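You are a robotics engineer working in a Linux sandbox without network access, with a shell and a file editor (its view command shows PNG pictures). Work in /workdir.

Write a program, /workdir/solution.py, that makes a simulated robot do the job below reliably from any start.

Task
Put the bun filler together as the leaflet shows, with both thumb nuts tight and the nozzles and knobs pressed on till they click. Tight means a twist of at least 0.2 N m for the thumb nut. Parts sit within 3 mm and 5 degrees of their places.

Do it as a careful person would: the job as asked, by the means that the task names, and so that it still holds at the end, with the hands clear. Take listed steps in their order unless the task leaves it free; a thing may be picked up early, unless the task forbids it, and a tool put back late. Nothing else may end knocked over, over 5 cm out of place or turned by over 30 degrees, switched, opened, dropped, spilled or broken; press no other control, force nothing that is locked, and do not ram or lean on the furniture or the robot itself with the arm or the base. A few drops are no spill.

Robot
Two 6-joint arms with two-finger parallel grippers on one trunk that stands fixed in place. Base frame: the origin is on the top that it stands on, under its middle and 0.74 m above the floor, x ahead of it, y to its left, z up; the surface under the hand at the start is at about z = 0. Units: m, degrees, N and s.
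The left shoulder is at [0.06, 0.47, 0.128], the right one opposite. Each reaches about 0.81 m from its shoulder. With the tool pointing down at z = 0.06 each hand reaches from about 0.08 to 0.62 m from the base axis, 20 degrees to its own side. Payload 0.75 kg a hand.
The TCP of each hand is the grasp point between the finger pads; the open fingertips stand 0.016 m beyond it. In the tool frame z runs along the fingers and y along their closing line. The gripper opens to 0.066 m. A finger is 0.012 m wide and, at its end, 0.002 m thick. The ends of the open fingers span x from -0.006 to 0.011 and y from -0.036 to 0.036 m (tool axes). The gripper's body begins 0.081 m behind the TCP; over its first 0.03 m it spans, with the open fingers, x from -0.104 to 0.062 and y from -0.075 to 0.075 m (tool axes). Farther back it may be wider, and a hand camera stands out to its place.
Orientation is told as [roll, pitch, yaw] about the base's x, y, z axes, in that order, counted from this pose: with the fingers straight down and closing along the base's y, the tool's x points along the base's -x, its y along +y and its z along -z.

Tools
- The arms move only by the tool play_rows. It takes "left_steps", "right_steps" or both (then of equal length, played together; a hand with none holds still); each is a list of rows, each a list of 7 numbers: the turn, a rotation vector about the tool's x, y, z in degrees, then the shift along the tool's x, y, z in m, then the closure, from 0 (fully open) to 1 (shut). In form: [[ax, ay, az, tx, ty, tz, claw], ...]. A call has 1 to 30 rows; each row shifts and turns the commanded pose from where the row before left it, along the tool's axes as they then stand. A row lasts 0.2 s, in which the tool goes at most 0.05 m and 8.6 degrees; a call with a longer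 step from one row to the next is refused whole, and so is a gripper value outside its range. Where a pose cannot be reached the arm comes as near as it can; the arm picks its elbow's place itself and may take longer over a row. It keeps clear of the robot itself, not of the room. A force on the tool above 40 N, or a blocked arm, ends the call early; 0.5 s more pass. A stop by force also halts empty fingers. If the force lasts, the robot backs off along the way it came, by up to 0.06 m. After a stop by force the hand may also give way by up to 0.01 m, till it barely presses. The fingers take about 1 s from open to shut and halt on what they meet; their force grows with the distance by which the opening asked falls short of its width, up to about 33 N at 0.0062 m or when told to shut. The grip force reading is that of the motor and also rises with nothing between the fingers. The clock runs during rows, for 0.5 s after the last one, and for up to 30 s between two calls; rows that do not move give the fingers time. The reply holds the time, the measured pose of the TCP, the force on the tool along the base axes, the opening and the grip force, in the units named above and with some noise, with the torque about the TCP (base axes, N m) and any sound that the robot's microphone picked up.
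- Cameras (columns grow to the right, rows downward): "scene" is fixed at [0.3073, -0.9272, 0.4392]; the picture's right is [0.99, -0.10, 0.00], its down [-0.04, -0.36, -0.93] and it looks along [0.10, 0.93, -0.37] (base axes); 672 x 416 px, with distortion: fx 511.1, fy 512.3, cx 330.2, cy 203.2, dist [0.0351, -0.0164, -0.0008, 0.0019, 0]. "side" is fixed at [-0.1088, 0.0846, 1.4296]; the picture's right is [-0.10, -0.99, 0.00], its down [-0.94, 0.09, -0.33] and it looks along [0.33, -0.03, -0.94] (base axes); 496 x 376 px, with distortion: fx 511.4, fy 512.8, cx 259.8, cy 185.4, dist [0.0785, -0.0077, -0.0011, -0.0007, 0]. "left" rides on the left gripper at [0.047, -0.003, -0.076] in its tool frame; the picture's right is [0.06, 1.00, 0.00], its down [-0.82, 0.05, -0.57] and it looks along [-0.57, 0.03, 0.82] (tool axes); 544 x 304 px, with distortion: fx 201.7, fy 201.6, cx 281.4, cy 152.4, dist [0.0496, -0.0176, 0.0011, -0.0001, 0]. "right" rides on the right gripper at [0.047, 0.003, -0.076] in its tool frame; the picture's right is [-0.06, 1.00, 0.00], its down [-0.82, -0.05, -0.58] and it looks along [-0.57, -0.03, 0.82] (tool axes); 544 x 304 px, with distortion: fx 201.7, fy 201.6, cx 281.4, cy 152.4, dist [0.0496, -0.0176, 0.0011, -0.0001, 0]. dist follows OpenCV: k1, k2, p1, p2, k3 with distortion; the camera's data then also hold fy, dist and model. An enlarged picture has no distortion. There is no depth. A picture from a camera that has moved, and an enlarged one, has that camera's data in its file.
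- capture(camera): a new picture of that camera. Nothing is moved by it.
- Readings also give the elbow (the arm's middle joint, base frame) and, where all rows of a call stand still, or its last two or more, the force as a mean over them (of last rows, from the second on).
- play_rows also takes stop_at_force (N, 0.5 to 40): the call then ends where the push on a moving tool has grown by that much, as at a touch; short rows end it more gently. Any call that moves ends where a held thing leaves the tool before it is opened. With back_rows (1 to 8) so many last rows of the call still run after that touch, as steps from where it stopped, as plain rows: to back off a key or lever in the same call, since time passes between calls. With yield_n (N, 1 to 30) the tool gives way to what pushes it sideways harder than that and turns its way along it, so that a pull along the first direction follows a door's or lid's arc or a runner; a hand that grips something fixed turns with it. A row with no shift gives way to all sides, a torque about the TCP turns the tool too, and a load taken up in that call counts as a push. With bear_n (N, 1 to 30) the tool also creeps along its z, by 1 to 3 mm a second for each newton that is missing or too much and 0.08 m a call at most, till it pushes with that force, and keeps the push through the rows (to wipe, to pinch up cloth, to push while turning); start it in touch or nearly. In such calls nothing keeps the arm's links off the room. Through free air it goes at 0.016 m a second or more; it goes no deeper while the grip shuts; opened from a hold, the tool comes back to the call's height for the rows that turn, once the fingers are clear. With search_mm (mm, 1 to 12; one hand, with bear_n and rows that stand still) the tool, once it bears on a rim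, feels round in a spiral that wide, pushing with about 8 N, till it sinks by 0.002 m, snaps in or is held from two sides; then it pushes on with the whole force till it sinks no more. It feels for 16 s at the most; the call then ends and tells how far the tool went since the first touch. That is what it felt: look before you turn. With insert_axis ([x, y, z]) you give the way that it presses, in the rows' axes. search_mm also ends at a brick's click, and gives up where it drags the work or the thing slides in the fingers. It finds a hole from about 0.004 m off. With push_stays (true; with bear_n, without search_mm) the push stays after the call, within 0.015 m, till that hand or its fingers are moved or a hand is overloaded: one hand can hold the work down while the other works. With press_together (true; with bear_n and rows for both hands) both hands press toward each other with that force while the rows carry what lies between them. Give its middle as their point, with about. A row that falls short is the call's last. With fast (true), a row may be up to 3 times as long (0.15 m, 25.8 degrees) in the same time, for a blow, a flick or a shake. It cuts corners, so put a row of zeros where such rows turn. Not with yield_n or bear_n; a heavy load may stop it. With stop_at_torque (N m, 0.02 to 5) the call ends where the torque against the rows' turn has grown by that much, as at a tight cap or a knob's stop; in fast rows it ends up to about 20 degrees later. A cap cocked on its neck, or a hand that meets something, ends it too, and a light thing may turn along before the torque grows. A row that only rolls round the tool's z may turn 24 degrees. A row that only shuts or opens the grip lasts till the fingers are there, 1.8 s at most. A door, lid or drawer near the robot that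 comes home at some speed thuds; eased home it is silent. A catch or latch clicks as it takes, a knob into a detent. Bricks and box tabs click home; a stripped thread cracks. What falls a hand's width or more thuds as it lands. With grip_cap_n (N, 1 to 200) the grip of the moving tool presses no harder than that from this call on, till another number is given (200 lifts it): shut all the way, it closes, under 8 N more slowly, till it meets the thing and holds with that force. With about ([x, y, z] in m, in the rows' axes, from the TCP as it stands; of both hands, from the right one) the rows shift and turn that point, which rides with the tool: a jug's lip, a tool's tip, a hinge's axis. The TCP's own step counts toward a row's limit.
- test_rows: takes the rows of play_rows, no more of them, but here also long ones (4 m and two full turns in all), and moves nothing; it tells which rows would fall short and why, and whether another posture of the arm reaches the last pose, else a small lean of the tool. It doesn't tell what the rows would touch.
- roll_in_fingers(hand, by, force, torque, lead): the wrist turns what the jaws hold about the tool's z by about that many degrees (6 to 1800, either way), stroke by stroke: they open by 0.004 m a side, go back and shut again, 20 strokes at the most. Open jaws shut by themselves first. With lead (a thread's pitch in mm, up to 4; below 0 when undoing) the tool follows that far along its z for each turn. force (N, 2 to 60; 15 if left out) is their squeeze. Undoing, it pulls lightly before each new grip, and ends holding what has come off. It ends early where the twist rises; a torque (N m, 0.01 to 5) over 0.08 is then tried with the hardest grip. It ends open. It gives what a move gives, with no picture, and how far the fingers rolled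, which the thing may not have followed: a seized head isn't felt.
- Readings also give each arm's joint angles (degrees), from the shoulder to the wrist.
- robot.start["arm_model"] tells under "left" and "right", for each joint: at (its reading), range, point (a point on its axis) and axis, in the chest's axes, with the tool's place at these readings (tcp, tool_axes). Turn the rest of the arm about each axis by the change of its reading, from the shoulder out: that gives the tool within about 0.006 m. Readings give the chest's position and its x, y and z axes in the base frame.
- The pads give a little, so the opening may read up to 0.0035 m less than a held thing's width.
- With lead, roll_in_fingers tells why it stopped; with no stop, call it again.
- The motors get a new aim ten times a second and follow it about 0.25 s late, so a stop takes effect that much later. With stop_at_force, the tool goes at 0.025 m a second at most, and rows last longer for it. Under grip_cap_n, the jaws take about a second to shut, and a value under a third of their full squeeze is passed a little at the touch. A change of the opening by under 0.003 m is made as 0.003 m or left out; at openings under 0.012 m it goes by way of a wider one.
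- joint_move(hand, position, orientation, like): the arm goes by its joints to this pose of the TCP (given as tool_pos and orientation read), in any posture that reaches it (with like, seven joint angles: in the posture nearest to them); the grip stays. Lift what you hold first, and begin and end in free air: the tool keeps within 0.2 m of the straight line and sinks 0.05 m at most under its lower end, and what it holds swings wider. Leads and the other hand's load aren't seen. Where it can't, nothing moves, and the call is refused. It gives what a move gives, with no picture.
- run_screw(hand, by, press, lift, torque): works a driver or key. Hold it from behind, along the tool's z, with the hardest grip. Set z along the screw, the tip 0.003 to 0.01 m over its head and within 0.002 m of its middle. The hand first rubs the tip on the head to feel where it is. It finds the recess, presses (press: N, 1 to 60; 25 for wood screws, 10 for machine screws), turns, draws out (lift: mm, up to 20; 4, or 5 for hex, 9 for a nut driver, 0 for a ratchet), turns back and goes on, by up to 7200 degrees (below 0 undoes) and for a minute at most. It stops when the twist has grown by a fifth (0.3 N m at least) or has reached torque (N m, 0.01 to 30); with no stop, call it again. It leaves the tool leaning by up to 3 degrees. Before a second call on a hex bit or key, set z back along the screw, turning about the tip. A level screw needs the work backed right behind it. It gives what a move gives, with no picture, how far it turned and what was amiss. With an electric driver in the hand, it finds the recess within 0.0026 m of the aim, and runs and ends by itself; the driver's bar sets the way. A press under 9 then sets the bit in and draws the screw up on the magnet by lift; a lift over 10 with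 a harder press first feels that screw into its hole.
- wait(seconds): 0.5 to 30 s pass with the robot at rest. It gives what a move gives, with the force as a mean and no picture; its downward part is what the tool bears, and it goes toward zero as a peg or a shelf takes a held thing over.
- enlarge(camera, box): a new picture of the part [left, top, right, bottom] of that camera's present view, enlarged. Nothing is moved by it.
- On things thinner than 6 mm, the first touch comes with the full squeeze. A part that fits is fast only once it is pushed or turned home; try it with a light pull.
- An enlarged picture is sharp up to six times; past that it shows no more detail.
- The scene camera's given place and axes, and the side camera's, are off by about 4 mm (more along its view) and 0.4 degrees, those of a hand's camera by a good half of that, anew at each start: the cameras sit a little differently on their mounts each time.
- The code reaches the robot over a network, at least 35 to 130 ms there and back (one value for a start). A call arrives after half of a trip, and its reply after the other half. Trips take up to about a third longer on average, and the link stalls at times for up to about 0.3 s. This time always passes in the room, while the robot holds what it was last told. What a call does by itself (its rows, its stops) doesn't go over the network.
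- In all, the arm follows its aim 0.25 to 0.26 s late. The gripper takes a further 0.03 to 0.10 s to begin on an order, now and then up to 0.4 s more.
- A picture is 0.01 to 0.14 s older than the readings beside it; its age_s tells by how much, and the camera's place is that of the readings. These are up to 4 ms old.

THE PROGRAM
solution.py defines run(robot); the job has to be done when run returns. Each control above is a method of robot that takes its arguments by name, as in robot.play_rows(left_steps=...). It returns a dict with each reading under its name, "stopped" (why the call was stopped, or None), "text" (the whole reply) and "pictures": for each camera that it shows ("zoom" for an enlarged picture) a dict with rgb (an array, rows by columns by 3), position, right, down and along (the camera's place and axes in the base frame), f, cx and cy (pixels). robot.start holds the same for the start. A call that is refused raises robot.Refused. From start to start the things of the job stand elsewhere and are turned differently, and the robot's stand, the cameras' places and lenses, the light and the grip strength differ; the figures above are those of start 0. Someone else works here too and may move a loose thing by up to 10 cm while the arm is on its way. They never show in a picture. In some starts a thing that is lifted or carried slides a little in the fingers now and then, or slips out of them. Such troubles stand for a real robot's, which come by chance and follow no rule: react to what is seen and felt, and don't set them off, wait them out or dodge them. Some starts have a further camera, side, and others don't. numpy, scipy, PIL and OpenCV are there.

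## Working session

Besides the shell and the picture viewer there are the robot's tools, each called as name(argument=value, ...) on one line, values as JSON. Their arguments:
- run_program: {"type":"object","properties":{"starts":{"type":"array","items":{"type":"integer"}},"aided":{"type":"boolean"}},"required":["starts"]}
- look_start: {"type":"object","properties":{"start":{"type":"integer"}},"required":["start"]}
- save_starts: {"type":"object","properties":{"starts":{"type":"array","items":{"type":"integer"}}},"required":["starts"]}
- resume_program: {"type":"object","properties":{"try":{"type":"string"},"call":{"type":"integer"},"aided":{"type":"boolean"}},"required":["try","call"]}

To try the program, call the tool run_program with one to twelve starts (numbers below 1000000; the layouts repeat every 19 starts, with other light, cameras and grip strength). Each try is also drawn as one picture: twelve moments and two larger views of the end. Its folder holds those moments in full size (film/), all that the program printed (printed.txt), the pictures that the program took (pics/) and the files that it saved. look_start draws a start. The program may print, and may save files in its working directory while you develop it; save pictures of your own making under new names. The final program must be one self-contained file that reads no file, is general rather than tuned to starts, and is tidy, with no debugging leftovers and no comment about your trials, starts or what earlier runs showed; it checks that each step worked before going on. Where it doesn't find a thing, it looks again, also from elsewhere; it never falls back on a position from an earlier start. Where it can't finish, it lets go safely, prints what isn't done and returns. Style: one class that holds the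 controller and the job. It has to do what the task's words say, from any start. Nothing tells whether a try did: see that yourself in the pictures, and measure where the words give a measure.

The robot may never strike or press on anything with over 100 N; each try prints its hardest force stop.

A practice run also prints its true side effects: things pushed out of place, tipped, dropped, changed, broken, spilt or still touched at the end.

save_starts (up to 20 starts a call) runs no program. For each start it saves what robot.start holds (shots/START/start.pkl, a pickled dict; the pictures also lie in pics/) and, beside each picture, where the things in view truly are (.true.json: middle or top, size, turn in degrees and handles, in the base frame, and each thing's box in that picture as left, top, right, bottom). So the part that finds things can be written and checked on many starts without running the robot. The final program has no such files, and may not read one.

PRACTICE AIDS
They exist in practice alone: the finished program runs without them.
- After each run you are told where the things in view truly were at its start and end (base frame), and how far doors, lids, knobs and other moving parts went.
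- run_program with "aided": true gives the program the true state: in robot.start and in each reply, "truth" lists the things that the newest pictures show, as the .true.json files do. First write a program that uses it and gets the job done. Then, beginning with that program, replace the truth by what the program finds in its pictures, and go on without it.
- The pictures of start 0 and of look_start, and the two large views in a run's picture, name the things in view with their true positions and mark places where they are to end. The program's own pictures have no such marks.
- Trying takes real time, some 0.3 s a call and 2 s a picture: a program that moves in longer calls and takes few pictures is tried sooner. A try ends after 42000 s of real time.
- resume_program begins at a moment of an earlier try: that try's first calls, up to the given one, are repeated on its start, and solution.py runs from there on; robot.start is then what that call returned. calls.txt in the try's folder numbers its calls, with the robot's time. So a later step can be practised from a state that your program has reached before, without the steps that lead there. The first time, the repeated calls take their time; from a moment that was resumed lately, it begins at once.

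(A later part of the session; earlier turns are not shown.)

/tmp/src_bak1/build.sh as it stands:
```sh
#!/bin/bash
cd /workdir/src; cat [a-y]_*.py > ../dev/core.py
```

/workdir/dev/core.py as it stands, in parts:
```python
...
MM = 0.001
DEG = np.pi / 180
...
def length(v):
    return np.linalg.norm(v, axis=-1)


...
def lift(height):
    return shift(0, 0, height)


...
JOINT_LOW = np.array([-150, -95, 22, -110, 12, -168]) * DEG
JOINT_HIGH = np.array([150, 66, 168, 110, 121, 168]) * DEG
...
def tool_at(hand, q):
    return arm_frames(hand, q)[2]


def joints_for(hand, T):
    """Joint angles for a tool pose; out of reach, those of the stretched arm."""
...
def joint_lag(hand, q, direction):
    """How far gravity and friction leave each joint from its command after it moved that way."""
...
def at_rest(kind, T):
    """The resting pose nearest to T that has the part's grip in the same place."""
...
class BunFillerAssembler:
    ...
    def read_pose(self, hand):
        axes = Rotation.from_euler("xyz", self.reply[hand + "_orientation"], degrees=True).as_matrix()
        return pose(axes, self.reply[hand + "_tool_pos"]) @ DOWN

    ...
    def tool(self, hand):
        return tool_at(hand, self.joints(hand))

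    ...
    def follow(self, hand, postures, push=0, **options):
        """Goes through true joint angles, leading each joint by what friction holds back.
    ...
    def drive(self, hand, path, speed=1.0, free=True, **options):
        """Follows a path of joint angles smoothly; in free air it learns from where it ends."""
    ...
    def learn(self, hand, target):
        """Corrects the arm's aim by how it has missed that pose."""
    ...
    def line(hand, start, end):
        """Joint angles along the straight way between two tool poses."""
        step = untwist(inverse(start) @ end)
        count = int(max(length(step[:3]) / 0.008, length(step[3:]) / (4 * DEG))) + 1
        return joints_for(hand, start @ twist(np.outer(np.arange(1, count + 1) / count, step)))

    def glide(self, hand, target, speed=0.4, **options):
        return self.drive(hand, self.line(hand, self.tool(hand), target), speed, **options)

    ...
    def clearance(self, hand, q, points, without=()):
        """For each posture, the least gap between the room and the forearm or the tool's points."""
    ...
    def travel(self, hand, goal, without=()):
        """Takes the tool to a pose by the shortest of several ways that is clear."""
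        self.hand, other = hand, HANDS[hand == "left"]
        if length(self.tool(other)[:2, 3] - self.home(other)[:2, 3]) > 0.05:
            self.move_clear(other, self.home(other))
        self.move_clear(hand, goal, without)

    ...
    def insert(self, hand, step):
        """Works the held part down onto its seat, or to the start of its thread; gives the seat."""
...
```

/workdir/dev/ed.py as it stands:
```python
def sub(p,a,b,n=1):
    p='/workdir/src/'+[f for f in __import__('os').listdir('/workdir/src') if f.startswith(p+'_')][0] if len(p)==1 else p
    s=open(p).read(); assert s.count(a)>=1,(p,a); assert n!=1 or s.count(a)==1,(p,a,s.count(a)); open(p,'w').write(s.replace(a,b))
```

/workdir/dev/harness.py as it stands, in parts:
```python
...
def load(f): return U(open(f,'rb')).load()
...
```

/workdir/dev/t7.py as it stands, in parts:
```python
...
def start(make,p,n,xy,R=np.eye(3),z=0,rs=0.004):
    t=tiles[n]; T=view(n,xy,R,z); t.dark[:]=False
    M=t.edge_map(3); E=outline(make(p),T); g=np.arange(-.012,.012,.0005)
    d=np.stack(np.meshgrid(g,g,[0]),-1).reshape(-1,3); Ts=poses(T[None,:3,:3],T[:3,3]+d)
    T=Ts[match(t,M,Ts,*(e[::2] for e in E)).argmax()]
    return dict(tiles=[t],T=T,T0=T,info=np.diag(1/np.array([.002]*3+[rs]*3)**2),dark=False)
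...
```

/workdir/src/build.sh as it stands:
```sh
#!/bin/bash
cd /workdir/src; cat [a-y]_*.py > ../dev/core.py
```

View /workdir/runs/035_start12/film.png

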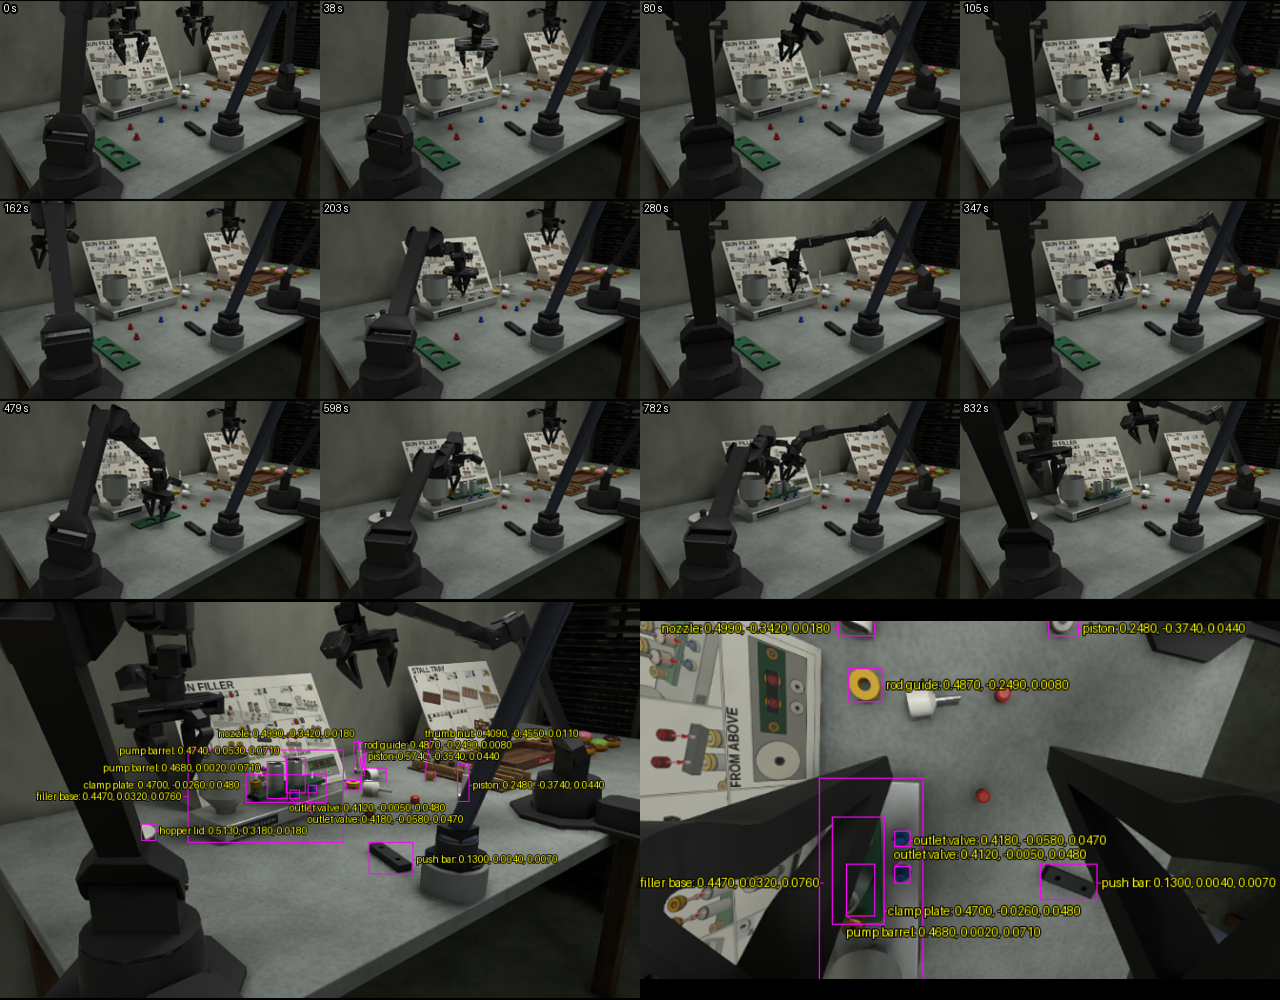

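```bash
cd /workdir; awk '/^--- (48[1-9]|49[01]) /{p=1} /^--- 492 /{p=0} p' runs/035_start12/texts.txt | grep -v "chest\|elbow\|torque\|gripper_force" | cut -c1-220
```

```text
--- 481 play_rows {'left_steps': 1}
time_s: 756.4
left_tool_pos: [0.4578, 0.0627, 0.0994]
left_orientation: [-5.5, -3.6, 130.1]
left_force: [-1.5, 1.9, -2.7]
left_mean force: [-1.73, 1.82, -3.35]
left_gripper_width: 0.0
left_joint angles: [47.6, 59.0, 0.0, 18.2, -5.9, 106.0, 176.0]
right_tool_pos: [0.2893, -0.3828, 0.2698]
right_orientation: [-1.1, -1.0, 18.1]
right_force: [0.9, -0.2, -0.1]
right_mean force: [0.12, 0.06, 0.09]
right_gripper_width: 0.066
right_joint angles: [21.8, -21.6, 0.0, 103.8, -1.2, 96.9, 3.6]
left joints allow a turn about the tool's z of: [350.0, 0.0]
stops so far: 7, the hardest at 40 N
--- 482 play_rows {'left_steps': 1}
time_s: 757.3
left_tool_pos: [0.4597, 0.0635, 0.1029]
left_orientation: [-5.6, -2.9, 130.2]
left_force: [-4.5, 4.4, -2.7]
left_mean force: [3.19, -3.01, -0.79]
left_gripper_width: 0.0081
left_joint angles: [47.5, 58.4, 0.0, 18.8, -5.9, 105.4, 176.0]
right_tool_pos: [0.2893, -0.3828, 0.2698]
right_orientation: [-1.1, -1.0, 18.1]
right_force: [-0.2, 0.1, 0.3]
right_mean force: [0.14, 0.01, 0.09]
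right_gripper_width: 0.066
right_joint angles: [21.8, -21.6, 0.0, 103.8, -1.2, 96.9, 3.6]
left joints allow a turn about the tool's z of: [350.0, 0.0]
stops so far: 7, the hardest at 40 N
--- 483 play_rows {'left_steps': 14}
time_s: 758.9
left_tool_pos: [0.4597, 0.0629, 0.1285]
left_orientation: [-4.1, -3.2, 100.2]
left_force: [-3.4, 3.1, 0.2]
left_gripper_width: 0.0081
left_joint angles: [47.3, 58.3, 0.0, 13.8, -5.4, 108.3, 145.7]
left hand out of reach, approached as far as the arm can: row 5 (row 5: the arm is stretched; short by 0.006 m and 8.0 degrees)
right_tool_pos: [0.2893, -0.3828, 0.2698]
right_orientation: [-1.1, -1.0, 18.1]
right_force: [0.1, -0.3, -0.3]
right_gripper_width: 0.066
right_joint angles: [21.8, -21.6, 0.0, 103.8, -1.2, 96.9, 3.6]
left joints allow a turn about the tool's z of: [320.0, -30.0]
stops so far: 7, the hardest at 40 N
--- 484 play_rows {'right_steps': 1}
time_s: 759.6
left_tool_pos: [0.4598, 0.0629, 0.1286]
left_orientation: [-4.1, -3.2, 100.2]
left_force: [-3.8, 3.6, -0.1]
left_mean force: [-3.21, 3.28, 0.55]
left_gripper_width: 0.0081
left_joint angles: [47.3, 58.3, 0.0, 13.8, -5.4, 108.3, 145.7]
right_tool_pos: [0.2893, -0.3828, 0.2698]
right_orientation: [-1.1, -1.0, 18.1]
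right_force: [-0.3, -0.2, 1.4]
right_mean force: [-0.08, -0.13, 0.11]
right_gripper_width: 0.066
right_joint angles: [21.8, -21.6, 0.0, 103.8, -1.2, 96.9, 3.6]
right joints allow a turn about the tool's z of: [170.0, -170.0]
stops so far: 7, the hardest at 40 N
--- 485 play_rows {'right_steps': 1}
time_s: 761.6
left_tool_pos: [0.46, 0.063, 0.1287]
left_orientation: [-4.1, -3.2, 100.2]
left_force: [-2.1, 3.6, 0.2]
left_mean force: [-2.94, 2.44, 0.4]
left_gripper_width: 0.0081
left_joint angles: [47.3, 58.3, 0.0, 13.7, -5.4, 108.4, 145.7]
right_tool_pos: [0.2894, -0.383, 0.2698]
right_orientation: [-1.2, -1.0, 18.1]
right_force: [0.5, -0.4, 1.1]
right_mean force: [0.74, -0.66, 0.46]
right_gripper_width: 0.0409
right_joint angles: [21.9, -21.6, 0.0, 103.8, -1.3, 96.9, 3.6]
right joints allow a turn about the tool's z of: [170.0, -170.0]
stops so far: 7, the hardest at 40 N
--- 486 play_rows {'left_steps': 23}
time_s: 762.9
left_tool_pos: [0.4641, 0.0639, 0.1276]
left_orientation: [-3.2, -3.3, 86.1]
left_force: [-2.3, 1.5, -0.4]
left_gripper_width: 0.0081
left_joint angles: [46.7, 58.4, 0.0, 13.7, -4.8, 107.7, 131.2]
left hand out of reach, approached as far as the arm can: row 3 (row 3: the arm is stretched; short by 0.004 m and 7.0 degrees)
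right_tool_pos: [0.2894, -0.383, 0.2697]
right_orientation: [-1.2, -1.0, 18.1]
right_force: [-0.1, -0.3, 1.2]
right_gripper_width: 0.0409
right_joint angles: [21.9, -21.6, 0.0, 103.8, -1.3, 96.9, 3.6]
left joints allow a turn about the tool's z of: [300.0, -40.0]
stops so far: 7, the hardest at 40 N
--- 487 play_rows {'right_steps': 16}
time_s: 765.8
left_tool_pos: [0.4642, 0.0641, 0.1211]
left_orientation: [-2.7, -3.8, 86.1]
left_force: [2.3, -4.1, 0.1]
left_gripper_width: 0.0081
left_joint angles: [46.7, 58.6, 0.0, 14.7, -4.8, 107.2, 131.2]
right_tool_pos: [0.4605, -0.0147, 0.1618]
right_orientation: [5.3, -32.9, 77.7]
right_force: [-9.6, -8.4, -3.2]
right_gripper_width: 0.0409
right_joint angles: [41.2, 36.3, 0.0, 54.8, 25.5, 66.7, -43.7]
right hand out of reach, approached as far as the arm can: row 12 (row 12: the arm would meet the other arm; short by 0.006 m and 1.0 degrees)
right joints allow a turn about the tool's z of: [220.0, 0.0]
stops so far: 7, the hardest at 40 N
--- 489 play_rows {'right_steps': 11}
time_s: 768.3
left_tool_pos: [0.4642, 0.0642, 0.1209]
left_orientation: [-2.7, -3.8, 86.1]
left_force: [2.0, -3.1, 0.8]
left_gripper_width: 0.0081
left_joint angles: [46.7, 58.6, 0.0, 14.8, -4.8, 107.1, 131.2]
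right_tool_pos: [0.4589, -0.0218, 0.1423]
right_orientation: [5.9, -31.7, 76.6]
right_force: [-5.1, -6.0, 0.3]
right_gripper_width: 0.0409
right_joint angles: [40.9, 35.7, 0.0, 59.2, 25.6, 64.3, -44.4]
right hand out of reach, approached as far as the arm can: row 8 (row 8: the arm would meet the other arm; short by 0.007 m and 1.0 degrees)
right joints allow a turn about the tool's z of: [220.0, 0.0]
stops so far: 7, the hardest at 40 N
--- 490 play_rows {'right_steps': 10}
time_s: 770.9
left_tool_pos: [0.4643, 0.0644, 0.1209]
left_orientation: [-2.7, -3.8, 86.1]
left_force: [2.3, -3.9, 0.3]
left_gripper_width: 0.0081
left_joint angles: [46.7, 58.5, 0.0, 14.8, -4.8, 107.1, 131.2]
right_tool_pos: [0.4602, -0.0222, 0.137]
right_orientation: [5.9, -31.6, 77.4]
right_force: [-5.9, -6.0, 0.0]
right_gripper_width: 0.0409
right_joint angles: [40.7, 36.3, 0.0, 59.1, 25.9, 64.3, -45.6]
right joints allow a turn about the tool's z of: [220.0, 0.0]
stops so far: 7, the hardest at 40 N
--- 491 play_rows {'right_steps': 10}
time_s: 773.4
left_tool_pos: [0.4644, 0.0645, 0.1209]
left_orientation: [-2.7, -3.8, 86.1]
left_force: [2.3, -2.0, 0.7]
left_gripper_width: 0.0081
left_joint angles: [46.7, 58.5, 0.0, 14.9, -4.8, 107.1, 131.2]
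right_tool_pos: [0.4598, -0.0223, 0.1354]
right_orientation: [6.3, -31.4, 77.8]
right_force: [-9.8, -10.7, -1.6]
right_gripper_width: 0.0409
right_joint angles: [40.6, 36.8, 0.0, 58.6, 26.2, 65.0, -46.2]
right joints allow a turn about the tool's z of: [220.0, 0.0]
stops so far: 7, the hardest at 40 N
--- 493 play_rows {'right_steps': 11}
time_s: 776.4
left_tool_pos: [0.4645, 0.0645, 0.121]
left_orientation: [-2.7, -3.8, 86.1]
left_force: [1.2, -1.6, -0.9]
left_gripper_width: 0.0081
left_joint angles: [46.6, 58.5, 0.0, 15.0, -4.8, 107.1, 131.2]
right_tool_pos: [0.4606, -0.0246, 0.1243]
right_orientation: [5.8, -32.6, 78.7]
right_force: [-0.7, -4.0, 4.5]
right_gripper_width: 0.0409
right_joint angles: [40.1, 36.2, 0.0, 62.0, 27.9, 61.7, -49.4]
right joints allow a turn about the tool's z of: [220.0, -120.0]
stops so far: 7, the hardest at 40 N
--- 494 play_rows {'right_steps': 10}
time_s: 779.0
left_tool_pos: [0.4645, 0.0646, 0.1212]
left_orientation: [-2.7, -3.7, 86.1]
left_force: [2.7, -1.5, -1.2]
left_gripper_width: 0.0081
left_joint angles: [46.6, 58.4, 0.0, 15.0, -4.8, 107.1, 131.2]
right_tool_pos: [0.4627, -0.0289, 0.1208]
right_orientation: [5.8, -32.5, 79.2]
right_force: [-5.2, -10.1, 5.7]
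right_gripper_width: 0.0406
right_joint angles: [39.6, 36.3, 0.0, 62.6, 28.3, 61.8, -50.6]
right joints allow a turn about the tool's z of: [220.0, -120.0]
stops so far: 7, the hardest at 40 N
--- 495 play_rows {'right_steps': 10}
time_s: 781.5
left_tool_pos: [0.4646, 0.0646, 0.1214]
left_orientation: [-2.7, -3.7, 86.1]
left_force: [1.6, -0.6, -0.6]
left_gripper_width: 0.0081
left_joint angles: [46.6, 58.4, 0.0, 15.0, -4.8, 107.0, 131.2]
right_tool_pos: [0.4623, -0.0315, 0.1195]
right_orientation: [6.1, -32.3, 79.6]
right_force: [-9.4, -14.6, 5.5]
right_gripper_width: 0.0406
right_joint angles: [39.3, 36.3, 0.0, 62.7, 28.6, 62.4, -51.5]
right joints allow a turn about the tool's z of: [220.0, -120.0]
stops so far: 7, the hardest at 40 N
--- 496 play_rows {'right_steps': 11}
time_s: 784.3
left_tool_pos: [0.4648, 0.0649, 0.1215]
left_orientation: [-2.7, -3.7, 86.1]
left_force: [1.2, -1.1, 0.5]
left_gripper_width: 0.0081
left_joint angles: [46.6, 58.4, 0.0, 15.0, -4.7, 107.0, 131.2]
right_tool_pos: [0.4614, -0.0319, 0.1194]
right_orientation: [5.6, -32.6, 80.6]
right_force: [-10.9, -16.4, 6.1]
right_gripper_width: 0.0406
right_joint angles: [39.3, 36.0, 0.0, 63.3, 28.8, 62.0, -52.5]
right joints allow a turn about the tool's z of: [220.0, -120.0]
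stops so far: 7, the hardest at 40 N
--- 497 play_rows {'right_steps': 11}
time_s: 787.0
left_tool_pos: [0.4649, 0.0649, 0.1217]
left_orientation: [-2.7, -3.7, 86.1]
left_force: [0.9, -0.7, -0.5]
left_gripper_width: 0.0081
left_joint angles: [46.6, 58.3, 0.0, 15.0, -4.7, 107.0, 131.2]
right_tool_pos: [0.4604, -0.0313, 0.1193]
right_orientation: [5.2, -33.1, 81.7]
right_force: [-11.6, -17.4, 6.2]
right_gripper_width: 0.0406
right_joint angles: [39.2, 35.9, 0.0, 63.8, 29.5, 61.6, -53.9]
right joints allow a turn about the tool's z of: [230.0, -120.0]
stops so far: 7, the hardest at 40 N
--- 498 play_rows {'right_steps': 2}
time_s: 788.6
left_tool_pos: [0.4649, 0.0649, 0.1218]
left_orientation: [-2.8, -3.7, 86.1]
left_force: [1.5, 0.1, 0.1]
left_mean force: [1.19, -1.2, -0.31]
left_gripper_width: 0.0081
left_joint angles: [46.6, 58.3, 0.0, 15.0, -4.7, 107.0, 131.2]
right_tool_pos: [0.4574, -0.0228, 0.1157]
right_orientation: [5.5, -33.8, 82.2]
right_force: [-1.6, -2.9, 4.9]
right_mean force: [-4.35, -7.24, 4.56]
right_gripper_width: 0.0
right_joint angles: [39.8, 36.8, 0.0, 63.2, 30.4, 61.2, -54.5]
right joints allow a turn about the tool's z of: [230.0, -120.0]
stops so far: 7, the hardest at 40 N
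--- 499 play_rows {'left_steps': 1}
time_s: 789.5
left_tool_pos: [0.4646, 0.0645, 0.1184]
left_orientation: [-2.4, -3.8, 86.0]
left_force: [5.4, -5.3, 0.4]
left_mean force: [3.12, -3.7, -0.01]
left_gripper_width: 0.0161
left_joint angles: [46.6, 58.3, 0.0, 15.7, -4.6, 106.7, 131.2]
right_tool_pos: [0.4574, -0.0228, 0.1157]
right_orientation: [5.5, -33.8, 82.2]
right_force: [-0.6, -2.2, 5.1]
right_mean force: [-1.2, -2.18, 4.91]
right_gripper_width: 0.0
right_joint angles: [39.8, 36.8, 0.0, 63.2, 30.4, 61.2, -54.5]
left joints allow a turn about the tool's z of: [300.0, -40.0]
stops so far: 7, the hardest at 40 N
--- 500 play_rows {'left_steps': 19}
time_s: 790.9
left_tool_pos: [0.5188, 0.1054, 0.1151]
left_orientation: [-3.8, 1.2, 114.7]
left_force: [-5.8, -14.7, 7.2]
left_gripper_width: 0.017
left_joint angles: [39.4, 59.6, 0.0, 13.7, -2.9, 103.9, 153.4]
left hand out of reach, approached as far as the arm can: row 4 (row 4: the arm is stretched; short by 0.01 m and 3.0 degrees)
right_tool_pos: [0.4573, -0.0227, 0.1155]
right_orientation: [5.5, -33.8, 82.2]
right_force: [-0.7, -2.5, 3.3]
right_gripper_width: 0.0
right_joint angles: [39.9, 36.8, 0.0, 63.2, 30.4, 61.2, -54.5]
left joints allow a turn about the tool's z of: [320.0, -20.0]
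stops so far: 7, the hardest at 40 N
--- 501 play_rows {'right_steps': 1}
time_s: 792.3
left_tool_pos: [0.5379, 0.1364, 0.0995]
left_orientation: [-4.1, -1.7, 116.1]
left_force: [1.3, -2.3, 1.1]
left_mean force: [-2.85, -3.22, 3.33]
left_gripper_width: 0.0161
left_joint angles: [36.4, 60.9, 0.0, 14.2, -4.6, 104.4, 151.2]
right_tool_pos: [0.4556, -0.0222, 0.1164]
right_orientation: [6.0, -33.9, 82.1]
right_force: [-4.0, -3.8, 1.5]
right_mean force: [-4.2, -3.64, 0.66]
right_gripper_width: 0.0077
right_joint angles: [39.9, 36.7, 0.0, 63.2, 30.7, 61.5, -54.5]
right joints allow a turn about the tool's z of: [220.0, -120.0]
stops so far: 7, the hardest at 40 N
--- 502 play_rows {'right_steps': 6}
time_s: 794.0
left_tool_pos: [0.5367, 0.1374, 0.0851]
left_orientation: [-3.5, -3.0, 116.0]
left_force: [7.5, -5.5, -0.2]
left_gripper_width: 0.0161
left_joint angles: [36.4, 60.9, 0.0, 17.1, -4.6, 102.9, 151.3]
right_tool_pos: [0.4549, -0.0909, 0.1809]
right_orientation: [10.1, -27.5, 78.0]
right_force: [0.0, -0.5, -6.1]
right_gripper_width: 0.0081
right_joint angles: [34.6, 29.2, 0.0, 61.9, 26.8, 76.9, -49.3]
right joints allow a turn about the tool's z of: [220.0, -120.0]
stops so far: 7, the hardest at 40 N
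--- 503 play_rows {'left_steps': 25}
time_s: 800.7
left_tool_pos: [0.2402, 0.3242, 0.1958]
left_orientation: [-1.6, -6.6, 8.9]
left_force: [6.0, -4.0, 3.6]
left_gripper_width: 0.0161
left_joint angles: [42.6, -27.6, 0.0, 122.9, -4.2, 79.4, 51.9]
right_tool_pos: [0.4557, -0.091, 0.185]
right_orientation: [9.7, -27.8, 78.1]
right_force: [2.0, 2.5, -2.0]
right_gripper_width: 0.0081
right_joint angles: [34.6, 29.0, 0.0, 61.4, 26.7, 77.1, -49.2]
left joints allow a turn about the tool's z of: [220.0, -120.0]
stops so far: 7, the hardest at 40 N
--- 504 play_rows {'right_steps': 12}
time_s: 803.6
left_tool_pos: [0.2399, 0.3243, 0.1955]
left_orientation: [-1.6, -6.6, 8.9]
left_force: [5.1, -3.3, 2.5]
left_gripper_width: 0.0161
left_joint angles: [42.6, -27.7, 0.0, 123.0, -4.2, 79.4, 51.9]
right_tool_pos: [0.3669, -0.161, 0.2647]
right_orientation: [3.8, 19.8, 103.0]
right_force: [-8.4, -11.8, -7.8]
right_gripper_width: 0.0081
right_joint angles: [51.2, 29.6, 0.0, 42.4, -15.6, 122.6, -57.9]
right joints allow a turn about the tool's z of: [230.0, -110.0]
stops so far: 7, the hardest at 40 N
--- 505 play_rows {'right_steps': 1}
time_s: 805.2
left_tool_pos: [0.2397, 0.3244, 0.1954]
left_orientation: [-1.6, -6.6, 8.9]
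left_force: [4.6, -3.2, 1.8]
left_mean force: [4.65, -3.71, 1.84]
left_gripper_width: 0.0161
left_joint angles: [42.6, -27.7, 0.0, 123.0, -4.2, 79.4, 51.9]
right_tool_pos: [0.3666, -0.1605, 0.2645]
right_orientation: [4.0, 19.9, 103.3]
right_force: [-7.3, -7.7, -5.4]
right_mean force: [-7.32, -9.23, -6.08]
right_gripper_width: 0.066
right_joint angles: [51.2, 29.8, 0.0, 42.1, -15.6, 122.8, -58.2]
right joints allow a turn about the tool's z of: [230.0, -110.0]
stops so far: 7, the hardest at 40 N
--- 507 play_rows {'left_steps': 11}
time_s: 808.3
left_tool_pos: [0.2422, 0.3288, 0.1918]
left_orientation: [-1.0, -5.3, 7.5]
left_force: [0.9, -2.0, -5.0]
left_gripper_width: 0.0161
left_joint angles: [40.6, -26.9, 0.0, 123.0, -3.3, 79.7, 48.5]
right_tool_pos: [0.3664, -0.1601, 0.2647]
right_orientation: [4.0, 19.9, 103.3]
right_force: [-5.2, -5.9, -3.7]
right_gripper_width: 0.066
right_joint angles: [51.2, 29.9, 0.0, 42.0, -15.6, 122.8, -58.2]
left joints allow a turn about the tool's z of: [220.0, -120.0]
stops so far: 7, the hardest at 40 N
--- 508 play_rows {'right_steps': 9}
time_s: 809.1
left_tool_pos: [0.2423, 0.3288, 0.1921]
left_orientation: [-1.0, -5.3, 7.5]
left_force: [1.3, -2.2, -3.9]
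left_gripper_width: 0.0161
left_joint angles: [40.6, -27.0, 0.0, 123.0, -3.3, 79.7, 48.5]
right_tool_pos: [0.3692, -0.174, 0.2685]
right_orientation: [6.5, 21.4, 104.9]
right_force: [-0.4, -0.9, -5.8]
right_gripper_width: 0.066
right_joint angles: [50.0, 29.8, 0.0, 41.8, -16.6, 125.2, -61.4]
right hand out of reach, approached as far as the arm can: row 1 (row 1: joint 5 at its end (1 is at the shoulder); short by 0.017 m and 1.0 degrees)
right joints allow a turn about the tool's z of: [230.0, -110.0]
stops so far: 7, the hardest at 40 N
--- 509 play_rows {'right_steps': 1}
time_s: 809.9
left_tool_pos: [0.2424, 0.3287, 0.1923]
left_orientation: [-1.0, -5.4, 7.5]
left_force: [1.7, -2.6, -4.2]
left_mean force: [1.44, -2.55, -4.58]
left_gripper_width: 0.0161
left_joint angles: [40.6, -27.0, 0.0, 123.0, -3.3, 79.7, 48.5]
right_tool_pos: [0.3696, -0.175, 0.2695]
right_orientation: [6.3, 21.7, 104.8]
right_force: [-0.4, -1.1, -5.2]
right_mean force: [-0.66, -0.63, -5.22]
right_gripper_width: 0.066
right_joint angles: [50.0, 29.8, 0.0, 41.7, -17.0, 125.4, -61.5]
right joints allow a turn about the tool's z of: [230.0, -110.0]
stops so far: 7, the hardest at 40 N
--- 511 play_rows {'left_steps': 11}
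time_s: 813.0
left_tool_pos: [0.2415, 0.3307, 0.195]
left_orientation: [-0.7, -5.8, 7.1]
left_force: [1.2, -1.6, -4.3]
left_gripper_width: 0.0161
left_joint angles: [40.8, -27.5, 0.0, 122.8, -3.9, 80.3, 48.3]
right_tool_pos: [0.3694, -0.1749, 0.271]
right_orientation: [6.1, 21.6, 104.8]
right_force: [1.2, 1.5, -2.8]
right_gripper_width: 0.066
right_joint angles: [50.0, 29.7, 0.0, 41.5, -17.0, 125.4, -61.5]
left joints allow a turn about the tool's z of: [220.0, -120.0]
stops so far: 7, the hardest at 40 N
--- 512 play_rows {'right_steps': 10}
time_s: 813.8
left_tool_pos: [0.2416, 0.3307, 0.1953]
left_orientation: [-0.8, -5.9, 7.1]
left_force: [1.2, -1.8, -4.1]
left_gripper_width: 0.0161
left_joint angles: [40.8, -27.5, 0.0, 122.8, -3.9, 80.3, 48.3]
right_tool_pos: [0.3684, -0.177, 0.273]
right_orientation: [6.0, 21.5, 104.5]
right_force: [10.4, 12.9, 7.3]
right_gripper_width: 0.066
right_joint angles: [49.9, 29.2, 0.0, 42.0, -16.9, 125.4, -61.3]
right hand out of reach, approached as far as the arm can: row 1 (row 1: joint 5 at its end (1 is at the shoulder); short by 0.022 m and 7.0 degrees)
right joints allow a turn about the tool's z of: [230.0, -110.0]
stops so far: 7, the hardest at 40 N
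--- 513 play_rows {'right_steps': 1}
time_s: 814.5
left_tool_pos: [0.2417, 0.3306, 0.1955]
left_orientation: [-0.8, -5.9, 7.1]
left_force: [1.3, -2.1, -4.9]
left_mean force: [1.0, -2.5, -4.31]
left_gripper_width: 0.0161
left_joint angles: [40.8, -27.5, 0.0, 122.8, -3.9, 80.3, 48.3]
right_tool_pos: [0.3686, -0.1772, 0.2731]
right_orientation: [6.0, 21.5, 104.4]
right_force: [9.6, 12.5, 6.1]
right_mean force: [9.8, 12.44, 6.37]
right_gripper_width: 0.066
right_joint angles: [49.9, 29.2, 0.0, 42.0, -16.9, 125.4, -61.3]
right joints allow a turn about the tool's z of: [230.0, -110.0]
stops so far: 7, the hardest at 40 N
--- 515 play_rows {'left_steps': 9}
time_s: 817.2
left_tool_pos: [0.2422, 0.3336, 0.1931]
left_orientation: [-0.5, -5.4, 6.0]
left_force: [1.1, -2.0, -4.2]
left_gripper_width: 0.0161
left_joint angles: [39.9, -27.5, 0.0, 123.2, -3.5, 80.2, 46.3]
right_tool_pos: [0.3685, -0.1775, 0.2734]
right_orientation: [6.0, 21.5, 104.4]
right_force: [8.5, 9.9, 4.7]
right_gripper_width: 0.066
right_joint angles: [49.9, 29.1, 0.0, 42.1, -16.9, 125.4, -61.3]
left joints allow a turn about the tool's z of: [220.0, -130.0]
stops so far: 7, the hardest at 40 N
--- 516 play_rows {'right_steps': 12}
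time_s: 818.0
left_tool_pos: [0.2423, 0.3335, 0.1934]
left_orientation: [-0.5, -5.4, 6.0]
left_force: [1.0, -2.6, -4.4]
left_gripper_width: 0.0161
left_joint angles: [39.9, -27.5, 0.0, 123.1, -3.5, 80.2, 46.3]
right_tool_pos: [0.3669, -0.1779, 0.2738]
right_orientation: [6.2, 21.7, 103.8]
right_force: [8.0, 8.0, 4.0]
right_gripper_width: 0.066
right_joint angles: [49.9, 29.1, 0.0, 42.1, -16.8, 125.9, -60.6]
right hand out of reach, approached as far as the arm can: row 1 (row 1: joint 5 at its end (1 is at the shoulder); short by 0.044 m and 5.0 degrees)
right joints allow a turn about the tool's z of: [230.0, -110.0]
stops so far: 7, the hardest at 40 N
--- 517 play_rows {'right_steps': 1}
time_s: 818.7
left_tool_pos: [0.2424, 0.3335, 0.1936]
left_orientation: [-0.6, -5.5, 6.1]
left_force: [2.4, -2.6, -4.4]
left_mean force: [1.17, -2.45, -4.88]
left_gripper_width: 0.0161
left_joint angles: [39.9, -27.5, 0.0, 123.1, -3.5, 80.2, 46.3]
right_tool_pos: [0.3669, -0.1777, 0.2738]
right_orientation: [6.1, 21.6, 103.7]
right_force: [8.4, 10.6, 5.9]
right_mean force: [9.03, 10.05, 5.84]
right_gripper_width: 0.066
right_joint angles: [49.9, 29.0, 0.0, 42.1, -16.7, 125.8, -60.4]
right joints allow a turn about the tool's z of: [230.0, -110.0]
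stops so far: 7, the hardest at 40 N
--- 520 play_rows {'left_steps': 1}
time_s: 822.4
left_tool_pos: [0.2424, 0.3333, 0.1944]
left_orientation: [-0.7, -5.5, 6.1]
left_force: [-0.4, 0.5, -1.8]
left_mean force: [-0.49, 0.69, -1.05]
left_gripper_width: 0.0239
left_joint angles: [39.8, -27.6, 0.0, 123.0, -3.5, 80.3, 46.3]
right_tool_pos: [0.3666, -0.1777, 0.2742]
right_orientation: [6.0, 21.6, 103.7]
right_force: [8.1, 8.5, 3.7]
right_mean force: [7.55, 8.51, 4.5]
right_gripper_width: 0.066
right_joint angles: [49.9, 28.9, 0.0, 42.2, -16.7, 125.8, -60.4]
left joints allow a turn about the tool's z of: [220.0, -120.0]
stops so far: 7, the hardest at 40 N
--- 521 play_rows {'right_steps': 1}
time_s: 823.1
left_tool_pos: [0.2424, 0.3333, 0.1945]
left_orientation: [-0.7, -5.5, 6.1]
left_force: [-1.3, 0.8, -0.6]
left_mean force: [-0.49, 0.37, -0.95]
left_gripper_width: 0.0239
left_joint angles: [39.8, -27.6, 0.0, 123.0, -3.5, 80.3, 46.3]
right_tool_pos: [0.3665, -0.1777, 0.2742]
right_orientation: [6.0, 21.6, 103.7]
right_force: [6.8, 7.9, 3.7]
right_mean force: [6.75, 8.47, 3.83]
right_gripper_width: 0.066
right_joint angles: [50.0, 28.9, 0.0, 42.2, -16.7, 125.8, -60.4]
right joints allow a turn about the tool's z of: [230.0, -110.0]
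stops so far: 7, the hardest at 40 N
--- 522 play_rows {'left_steps': 1}
time_s: 825.2
left_tool_pos: [0.2424, 0.3333, 0.1945]
left_orientation: [-0.7, -5.5, 6.1]
left_force: [-0.4, 0.8, -1.5]
left_mean force: [-0.48, 0.69, -1.15]
left_gripper_width: 0.0319
left_joint angles: [39.8, -27.6, 0.0, 123.0, -3.5, 80.3, 46.3]
right_tool_pos: [0.3662, -0.1778, 0.2745]
right_orientation: [6.0, 21.5, 103.7]
right_force: [6.0, 8.1, 3.0]
right_mean force: [6.32, 7.34, 3.92]
right_gripper_width: 0.066
right_joint angles: [50.0, 28.9, 0.0, 42.2, -16.7, 125.7, -60.4]
left joints allow a turn about the tool's z of: [220.0, -120.0]
stops so far: 7, the hardest at 40 N
--- 523 play_rows {'right_steps': 1}
time_s: 826.0
left_tool_pos: [0.2425, 0.3333, 0.1946]
left_orientation: [-0.7, -5.5, 6.1]
left_force: [-1.1, 0.5, -1.5]
left_mean force: [-0.44, 0.43, -1.04]
left_gripper_width: 0.0319
left_joint angles: [39.8, -27.6, 0.0, 122.9, -3.5, 80.3, 46.3]
right_tool_pos: [0.3661, -0.1779, 0.2746]
right_orientation: [6.0, 21.5, 103.7]
right_force: [6.0, 6.9, 3.2]
right_mean force: [6.08, 7.14, 3.07]
right_gripper_width: 0.066
right_joint angles: [50.0, 28.8, 0.0, 42.2, -16.7, 125.7, -60.4]
right joints allow a turn about the tool's z of: [230.0, -110.0]
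stops so far: 7, the hardest at 40 N
--- 524 play_rows {'left_steps': 1}
time_s: 827.9
left_tool_pos: [0.2425, 0.3333, 0.1947]
left_orientation: [-0.7, -5.5, 6.1]
left_force: [-0.6, 0.8, -1.1]
left_mean force: [-0.64, 0.76, -0.83]
left_gripper_width: 0.04
left_joint angles: [39.8, -27.6, 0.0, 122.9, -3.5, 80.3, 46.3]
right_tool_pos: [0.366, -0.1779, 0.2748]
right_orientation: [6.0, 21.5, 103.7]
right_force: [6.1, 7.0, 3.8]
right_mean force: [5.63, 6.29, 3.47]
right_gripper_width: 0.066
right_joint angles: [50.0, 28.8, 0.0, 42.3, -16.7, 125.7, -60.4]
left joints allow a turn about the tool's z of: [220.0, -120.0]
stops so far: 7, the hardest at 40 N
--- 525 play_rows {'right_steps': 1}
time_s: 828.6
left_tool_pos: [0.2425, 0.3332, 0.1947]
left_orientation: [-0.7, -5.5, 6.1]
left_force: [-0.5, 0.6, -0.9]
left_mean force: [-0.44, 0.51, -0.93]
left_gripper_width: 0.04
left_joint angles: [39.8, -27.6, 0.0, 122.9, -3.5, 80.3, 46.3]
right_tool_pos: [0.366, -0.1779, 0.2749]
right_orientation: [5.9, 21.5, 103.7]
right_force: [5.3, 6.2, 3.7]
right_mean force: [5.51, 6.41, 3.37]
right_gripper_width: 0.066
right_joint angles: [50.0, 28.8, 0.0, 42.3, -16.7, 125.7, -60.4]
right joints allow a turn about the tool's z of: [230.0, -110.0]
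stops so far: 7, the hardest at 40 N
--- 526 play_rows {'left_steps': 9}
time_s: 831.0
left_tool_pos: [0.2421, 0.3348, 0.1942]
left_orientation: [-0.3, -5.0, 5.1]
left_force: [1.5, -1.9, -4.4]
left_gripper_width: 0.04
left_joint angles: [39.4, -27.4, 0.0, 122.9, -3.3, 80.8, 44.9]
right_tool_pos: [0.366, -0.1779, 0.2752]
right_orientation: [5.9, 21.5, 103.7]
right_force: [5.1, 5.5, 3.2]
right_gripper_width: 0.066
right_joint angles: [50.0, 28.7, 0.0, 42.3, -16.7, 125.7, -60.4]
left joints allow a turn about the tool's z of: [220.0, -130.0]
stops so far: 7, the hardest at 40 N
--- 527 play_rows {'right_steps': 20}
time_s: 831.8
left_tool_pos: [0.2422, 0.3348, 0.1944]
left_orientation: [-0.4, -5.0, 5.2]
left_force: [0.7, -2.2, -5.0]
left_gripper_width: 0.04
left_joint angles: [39.4, -27.4, 0.0, 122.8, -3.3, 80.8, 44.9]
right_tool_pos: [0.3651, -0.178, 0.275]
right_orientation: [5.8, 21.4, 103.0]
right_force: [7.1, 6.8, 2.9]
right_gripper_width: 0.066
right_joint angles: [50.0, 28.7, 0.0, 42.3, -16.5, 125.8, -59.7]
right hand out of reach, approached as far as the arm can: row 1 (row 1: joint 5 at its end (1 is at the shoulder); short by 0.015 m and 7.0 degrees)
right joints allow a turn about the tool's z of: [230.0, -110.0]
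stops so far: 7, the hardest at 40 N
```

```bash
cd /workdir; python - <<'E'
import pickle
d=pickle.load(open('shots/0/start.pkl','rb'))
for j in d['arm_model']['left']['joints'] if isinstance(d['arm_model']['left'],dict) and 'joints' in d['arm_model']['left'] else d['arm_model']['left']: print(j)
E
grep -c "out of reach" runs/*/texts.txt | grep -v ":0"; grep -h "out of reach" runs/02[5-9]*/texts.txt runs/03[0-4]*/texts.txt | cut -c1-220 | head -20; cat runs/0*/texts.txt | grep -v "^---\|^time_s\|^left_\|^right_\|^chest\|joints allow\|stops so far" | sed 's/[0-9.]\+/N/g' | sort | uniq -c | sort -rn | head -30 | cut -c1-260
```

```text
at
range
point
axis
slides
tcp
tool_axes
runs/029_start0/texts.txt:3
runs/029_start1/texts.txt:6
runs/035_start12/texts.txt:39
left hand out of reach, approached as far as the arm can: row 15 (row 15: joint 6 at its end (1 is at the shoulder); short by 0.001 m and 8.0 degrees)
left hand out of reach, approached as far as the arm can: row 8 (row 8: joint 6 at its end (1 is at the shoulder); short by 0.002 m and 9.0 degrees)
left hand out of reach, approached as far as the arm can: row 11 (row 11: the arm is stretched; short by 0.003 m and 4.0 degrees)
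right hand out of reach, approached as far as the arm can: row 1 (row 1: the arm is stretched; short by 0.0 m and 3.0 degrees)
right hand out of reach, approached as far as the arm can: row 1 (row 1: the arm is stretched; short by 0.02 m and 3.0 degrees)
right hand out of reach, approached as far as the arm can: row 1 (row 1: the arm is stretched; short by 0.008 m and 5.0 degrees)
right hand out of reach, approached as far as the arm can: row 5 (row 5: the arm is stretched; short by 0.003 m and 4.0 degrees)
right hand out of reach, approached as far as the arm can: row 1 (row 1: joint 5 at its end (1 is at the shoulder); short by 0.006 m and 0.0 degrees)
right hand out of reach, approached as far as the arm can: row 1 (row 1: joint 5 at its end (1 is at the shoulder); short by 0.011 m and 1.0 degrees)
     22 left hand out of reach, approached as far as the arm can: row N (row N: joint N, N at its end (N is at the shoulder); short by N m and N degrees)
     22 heard: snap
     17 stopped in row N (left hand): the torque grew by the amount asked; the commanded pose is now the measured one
     16 stopped in row N (right hand): the force on the tool passed its limit at N N (the readings are from after the stop); the commanded pose is now the measured one
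     12 heard: pop
      6 stopped in row N (left hand): the force on the tool passed its limit at N N (the readings are from after the stop); the commanded pose is now the measured one
      6 right hand out of reach, approached as far as the arm can: row N (row N: joint N at its end (N is at the shoulder); short by N m and N degrees)
      6 left hand out of reach, approached as far as the arm can: row N (row N: the arm is stretched; short by N m and N degrees)
      5 left hand out of reach, approached as far as the arm can: row N (row N: joint N at its end (N is at the shoulder); short by N m and N degrees)
      4 right hand out of reach, approached as far as the arm can: row N (row N: the arm is stretched; short by N m and N degrees)
      3 stopped in row N (right hand): the torque grew by the amount asked; the commanded pose is now the measured one
      3 stopped in row N (right hand): it sank and bears again, or is held from two sides; the commanded pose is now the measured one
      3 stopped in row N (left hand): the arm was blocked (hand on something outside); the commanded pose is now the measured one
      3 left hand out of reach, approached as far as the arm can: row N (row N: joint N, N, N at its end (N is at the shoulder); short by N m and N degrees)
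      2 the right tool went since the first touch: [N, N, -N]
      2 the right tool went since the first touch: [N, -N, -N]
      2 right hand out of reach, approached as far as the arm can: row N (row N: the arm would meet the other arm; short by N m and N degrees)
      1 stopped in row N (right hand): the held thing left the tool; the commanded pose is now the measured one
      1 stopped in row N (left hand): the held thing left the tool; the commanded pose is now the measured one
      1 stopped in row N (left hand): the arm was blocked; the commanded pose is now the measured one
```

```bash
cd /workdir; python - <<'E'
import pickle
d=pickle.load(open('shots/0/start.pkl','rb'))
print(d['arm_model']['left']['range'],d['arm_model']['left']['at'])
E
for r in 029_start0 029_start1; do awk '/^--- /{c=$0} /out of reach/{print c, $0}' runs/$r/texts.txt | cut -c1-230; done; ./lg 029 0 | grep -B3 -A3 "out of reach" | cut -c1-200 | head -60
```

```text
[[-175.0, 175.0], [-104.0, 70.0], [0.0, 0.0], [2.0, 178.0], [-175.0, 175.0], [-105.0, 126.0], [-175.0, 175.0]] [50.62, 10.15, 0.0, 76.18, -0.01, 94.42, 50.49]
--- 512 play_rows {'left_steps': 30} left hand out of reach, approached as far as the arm can: row 15 (row 15: joint 6 at its end (1 is at the shoulder); short by 0.001 m and 8.0 degrees)
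--- 516 play_rows {'left_steps': 30} left hand out of reach, approached as far as the arm can: row 8 (row 8: joint 6 at its end (1 is at the shoulder); short by 0.002 m and 9.0 degrees)
--- 518 play_rows {'left_steps': 30} left hand out of reach, approached as far as the arm can: row 11 (row 11: the arm is stretched; short by 0.003 m and 4.0 degrees)
--- 1111 play_rows {'right_steps': 1} right hand out of reach, approached as far as the arm can: row 1 (row 1: the arm is stretched; short by 0.0 m and 3.0 degrees)
--- 1113 play_rows {'right_steps': 5} right hand out of reach, approached as far as the arm can: row 1 (row 1: the arm is stretched; short by 0.02 m and 3.0 degrees)
--- 1115 play_rows {'right_steps': 30} right hand out of reach, approached as far as the arm can: row 1 (row 1: the arm is stretched; short by 0.008 m and 5.0 degrees)
--- 1117 play_rows {'right_steps': 30} right hand out of reach, approached as far as the arm can: row 5 (row 5: the arm is stretched; short by 0.003 m and 4.0 degrees)
--- 1125 play_rows {'right_steps': 6} right hand out of reach, approached as far as the arm can: row 1 (row 1: joint 5 at its end (1 is at the shoulder); short by 0.006 m and 0.0 degrees)
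--- 1129 play_rows {'right_steps': 7} right hand out of reach, approached as far as the arm can: row 1 (row 1: joint 5 at its end (1 is at the shoulder); short by 0.011 m and 1.0 degrees)
```

```bash
cd /workdir; PYTHONPATH=dev python - <<'E'
from ed import sub
sub('h','nut.pose = lift(height) @ seat','nut.pose = at_rest(nut.kind, lift(height) @ seat)')
sub('d','''            q = joints_for(hand, self.read_pose(hand))
            self.arms[hand] = Record(command=tool_at(hand, q - 0.7 * joint_lag(hand, q, 0)), claw=0.0,
''','''            self.arms[hand] = Record(command=self.likely_command(hand), claw=0.0,
''')
sub('d','''    def joints(self, hand):''','''    def likely_command(self, hand):
        """The commanded pose that leaves the hanging arm where it is."""
        q = joints_for(hand, self.read_pose(hand))
        return tool_at(hand, q - 0.7 * joint_lag(hand, q, 0))

    def joints(self, hand):''')
sub('d','''            if self.reply["stopped"]:
                arm.command, arm.direction, arm.drift = self.read_pose(hand), np.zeros(6), np.zeros(2)
''','''            if self.reply["stopped"] or "out of reach" in self.reply["text"]:
                arm.command = self.read_pose(hand) if self.reply["stopped"] else self.likely_command(hand)
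                arm.direction, arm.drift = np.zeros(6), np.zeros(2)
''')
sub('d','True if nothing stopped it.','True if it went all the way.')
sub('d','''            command = tool_at(hand, q - arm.offset - arm.droop - joint_lag(hand, q, arm.direction) + force * give)
''','''            command = q - arm.offset - arm.droop - joint_lag(hand, q, arm.direction) + force * give
            command = tool_at(hand, np.clip(command, JOINT_LOW - 3 * DEG, JOINT_HIGH + 3 * DEG))
''')
sub('d','''        if not self.follow(hand, np.transpose([np.interp(times, clock, joint) for joint in path.T]), **options):
            return False
        if free:
            self.learn(hand, tools[-1])
        return True
''','''        arrived = self.follow(hand, np.transpose([np.interp(times, clock, joint) for joint in path.T]))
        if free and self.reply["stopped"]:
            raise RuntimeError(f"the {hand} arm has met something on its way")
        if free and arrived:
            self.learn(hand, tools[-1])
        return arrived
''')
sub('d','def drive(self, hand, path, speed=1.0, free=True, **options):','def drive(self, hand, path, speed=1.0, free=True):')
sub('d','''    def glide(self, hand, target, speed=0.4, **options):
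        return self.drive(hand, self.line(hand, self.tool(hand), target), speed, **options)
''','''    def glide(self, hand, target, speed=0.4, free=True):
        self.drive(hand, self.line(hand, self.tool(hand), target), speed, free)
''')
sub('d','''        for _ in range(tries):
            if not self.glide(hand, target):
                return False
            miss = self.miss(hand, target) / MM
            if length(miss[:2]) < within[0] and abs(miss[Z]) < within[1]:
                return True
        return False
''','''        for attempt in range(tries):
            self.glide(hand, target)
            miss = self.miss(hand, target) / MM
            if length(miss[:2]) < within[0] and abs(miss[Z]) < within[1]:
                return True
            if attempt and length(miss) > 10:
                raise RuntimeError(f"the {hand} hand does not get to its place")
        return False
''')
sub('d','''    def travel(self, hand, goal, without=()):
        """Takes the tool to a pose by the shortest of several ways that is clear."""
''','''    def travel(self, hand, goal):
        """Takes the tool to a pose, with the other arm out of the way."""
''')
sub('d','''        self.move_clear(hand, goal, without)

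    def move_clear(self, hand, goal, without=()):
''','''        self.move_clear(hand, goal)

    def move_clear(self, hand, goal):
        for _ in range(3):
            if self.drive(hand, self.clear_way(hand, goal), 0.8 if self.arms[hand].held else 1.0):
                return
        raise RuntimeError(f"the {hand} arm falls short of its goal")

    def clear_way(self, hand, goal):
        """Postures along the shortest of several ways to a pose that is clear."""
''')
sub('d','gap = self.clearance(hand, path, points, without)','gap = self.clearance(hand, path, points)')
sub('d','''        if not self.drive(hand, best[1][1:], 0.8 if self.arms[hand].held else 1.0):
            raise RuntimeError(f"the {hand} arm was stopped on its way")
''','''        return best[1][1:]
''')
E
grep -n "travel(\|move_clear(" src/*.py | cut -c1-150; bash src/build.sh; python -c "
import sys; sys.path.insert(0,'dev'); import harness; print('ok')"
```

```text
src/d_motion.py:215:    def travel(self, hand, goal):
src/d_motion.py:219:            self.move_clear(other, self.home(other))
src/d_motion.py:220:        self.move_clear(hand, goal)
src/d_motion.py:222:    def move_clear(self, hand, goal):
src/e_looking.py:90:                self.travel(hand, tool_at(hand, q))
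src/e_looking.py:136:            self.move_clear(hand, self.home(hand))
src/e_looking.py:150:            self.travel(hand, shift(*place) @ spin(Y, -10 * DEG) @ DOWN)
src/f_searching.py:50:            self.travel(hand, tool_at(hand, q))
src/h_handling.py:85:            self.travel(hand, tool_at(hand, max(postures[::len(postures) // 40 + 1], key=merit)))
src/h_handling.py:116:        self.travel(hand, self.above(hand, tool, top + 0.04))
src/h_handling.py:165:        self.travel(hand, lift(0.02) @ self.holding_at(hand, move.place))
src/h_handling.py:228:        self.travel(hand, lift(step.over + 0.022) @ self.holding_at(hand, self.base @ step.seat))
src/h_handling.py:272:        self.travel(hand, lift(kind.height - height + proud + 0.025) @ site.place @ touch)
src/h_handling.py:403:            self.move_clear(hand, self.home(hand))
ok
```

resume_program(try="034_start12", call=374, aided=true)

```text
start 12: the program ran to its end; ended at 1266 s after 556 calls; force stops 0; side effects: none; picture: runs/036_start12/film.png
truly, at the start (base frame, m): filler base middle [0.437, 0.015, 0.076], turned -90.0 degrees; inlet valve middle [0.277, 0.172, 0.011], turned -1.0 degrees; outlet valve middle [0.257, -0.146, 0.011], turned 178.0 degrees; pump barrel middle [0.407, 0.257, 0.035], turned 13.0 degrees; piston middle [0.574, -0.354, 0.044], turned 24.0 degrees; rod guide middle [0.079, -0.09, 0.008], turned -19.0 degrees; inlet valve middle [0.199, 0.201, 0.011], turned 51.0 degrees; outlet valve middle [0.26, 0.046, 0.011], turned -124.0 degrees; pump barrel middle [0.397, 0.4, 0.035], turned -60.0 degrees; piston middle [0.248, -0.374, 0.044], turned 115.0 degrees; rod guide middle [0.487, -0.249, 0.008], turned 170.0 degrees; clamp plate middle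 [0.172, 0.305, 0.005], turned 179.0 degrees; push bar middle [0.13, 0.004, 0.007], turned -16.0 degrees; hopper lid middle [0.513, 0.318, 0.018], turned 89.0 degrees; thumb nut middle [0.409, -0.455, 0.011], turned 42.0 degrees; nozzle middle [0.499, -0.342, 0.018], turned -91.0 degrees
truly, at the end (base frame, m): filler base middle [0.437, 0.015, 0.076], turned -90.0 degrees; outlet valve middle [0.398, -0.017, 0.048], turned 178.0 degrees; pump barrel middle [0.454, -0.017, 0.071], turned -16.0 degrees; piston middle [0.574, -0.354, 0.044], turned 24.0 degrees; rod guide middle [0.079, -0.09, 0.008], turned -19.0 degrees; outlet valve middle [0.398, -0.072, 0.047], turned -155.0 degrees; pump barrel middle [0.453, -0.072, 0.071], turned -143.0 degrees; piston middle [0.248, -0.374, 0.044], turned 115.0 degrees; rod guide middle [0.487, -0.249, 0.008], turned 170.0 degrees; clamp plate middle [0.454, -0.046, 0.048], turned 90.0 degrees; push bar middle [0.13, 0.004, 0.007], turned -16.0 degrees; hopper lid middle [0.513, 0.318, 0.018], turned 89.0 degrees; thumb nut middle [0.454, -0.13, 0.063], turned 79.0 degrees; nozzle middle [0.499, -0.342, 0.018], turned -91.0 degrees; thumb nut middle [0.455, 0.04, 0.063], turned -77.0 degrees; nozzle middle [0.397, -0.247, 0.018], turned -163.0 degrees
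Setback: the left hand does not get to its place
Setback: the right arm has met something on its way
```

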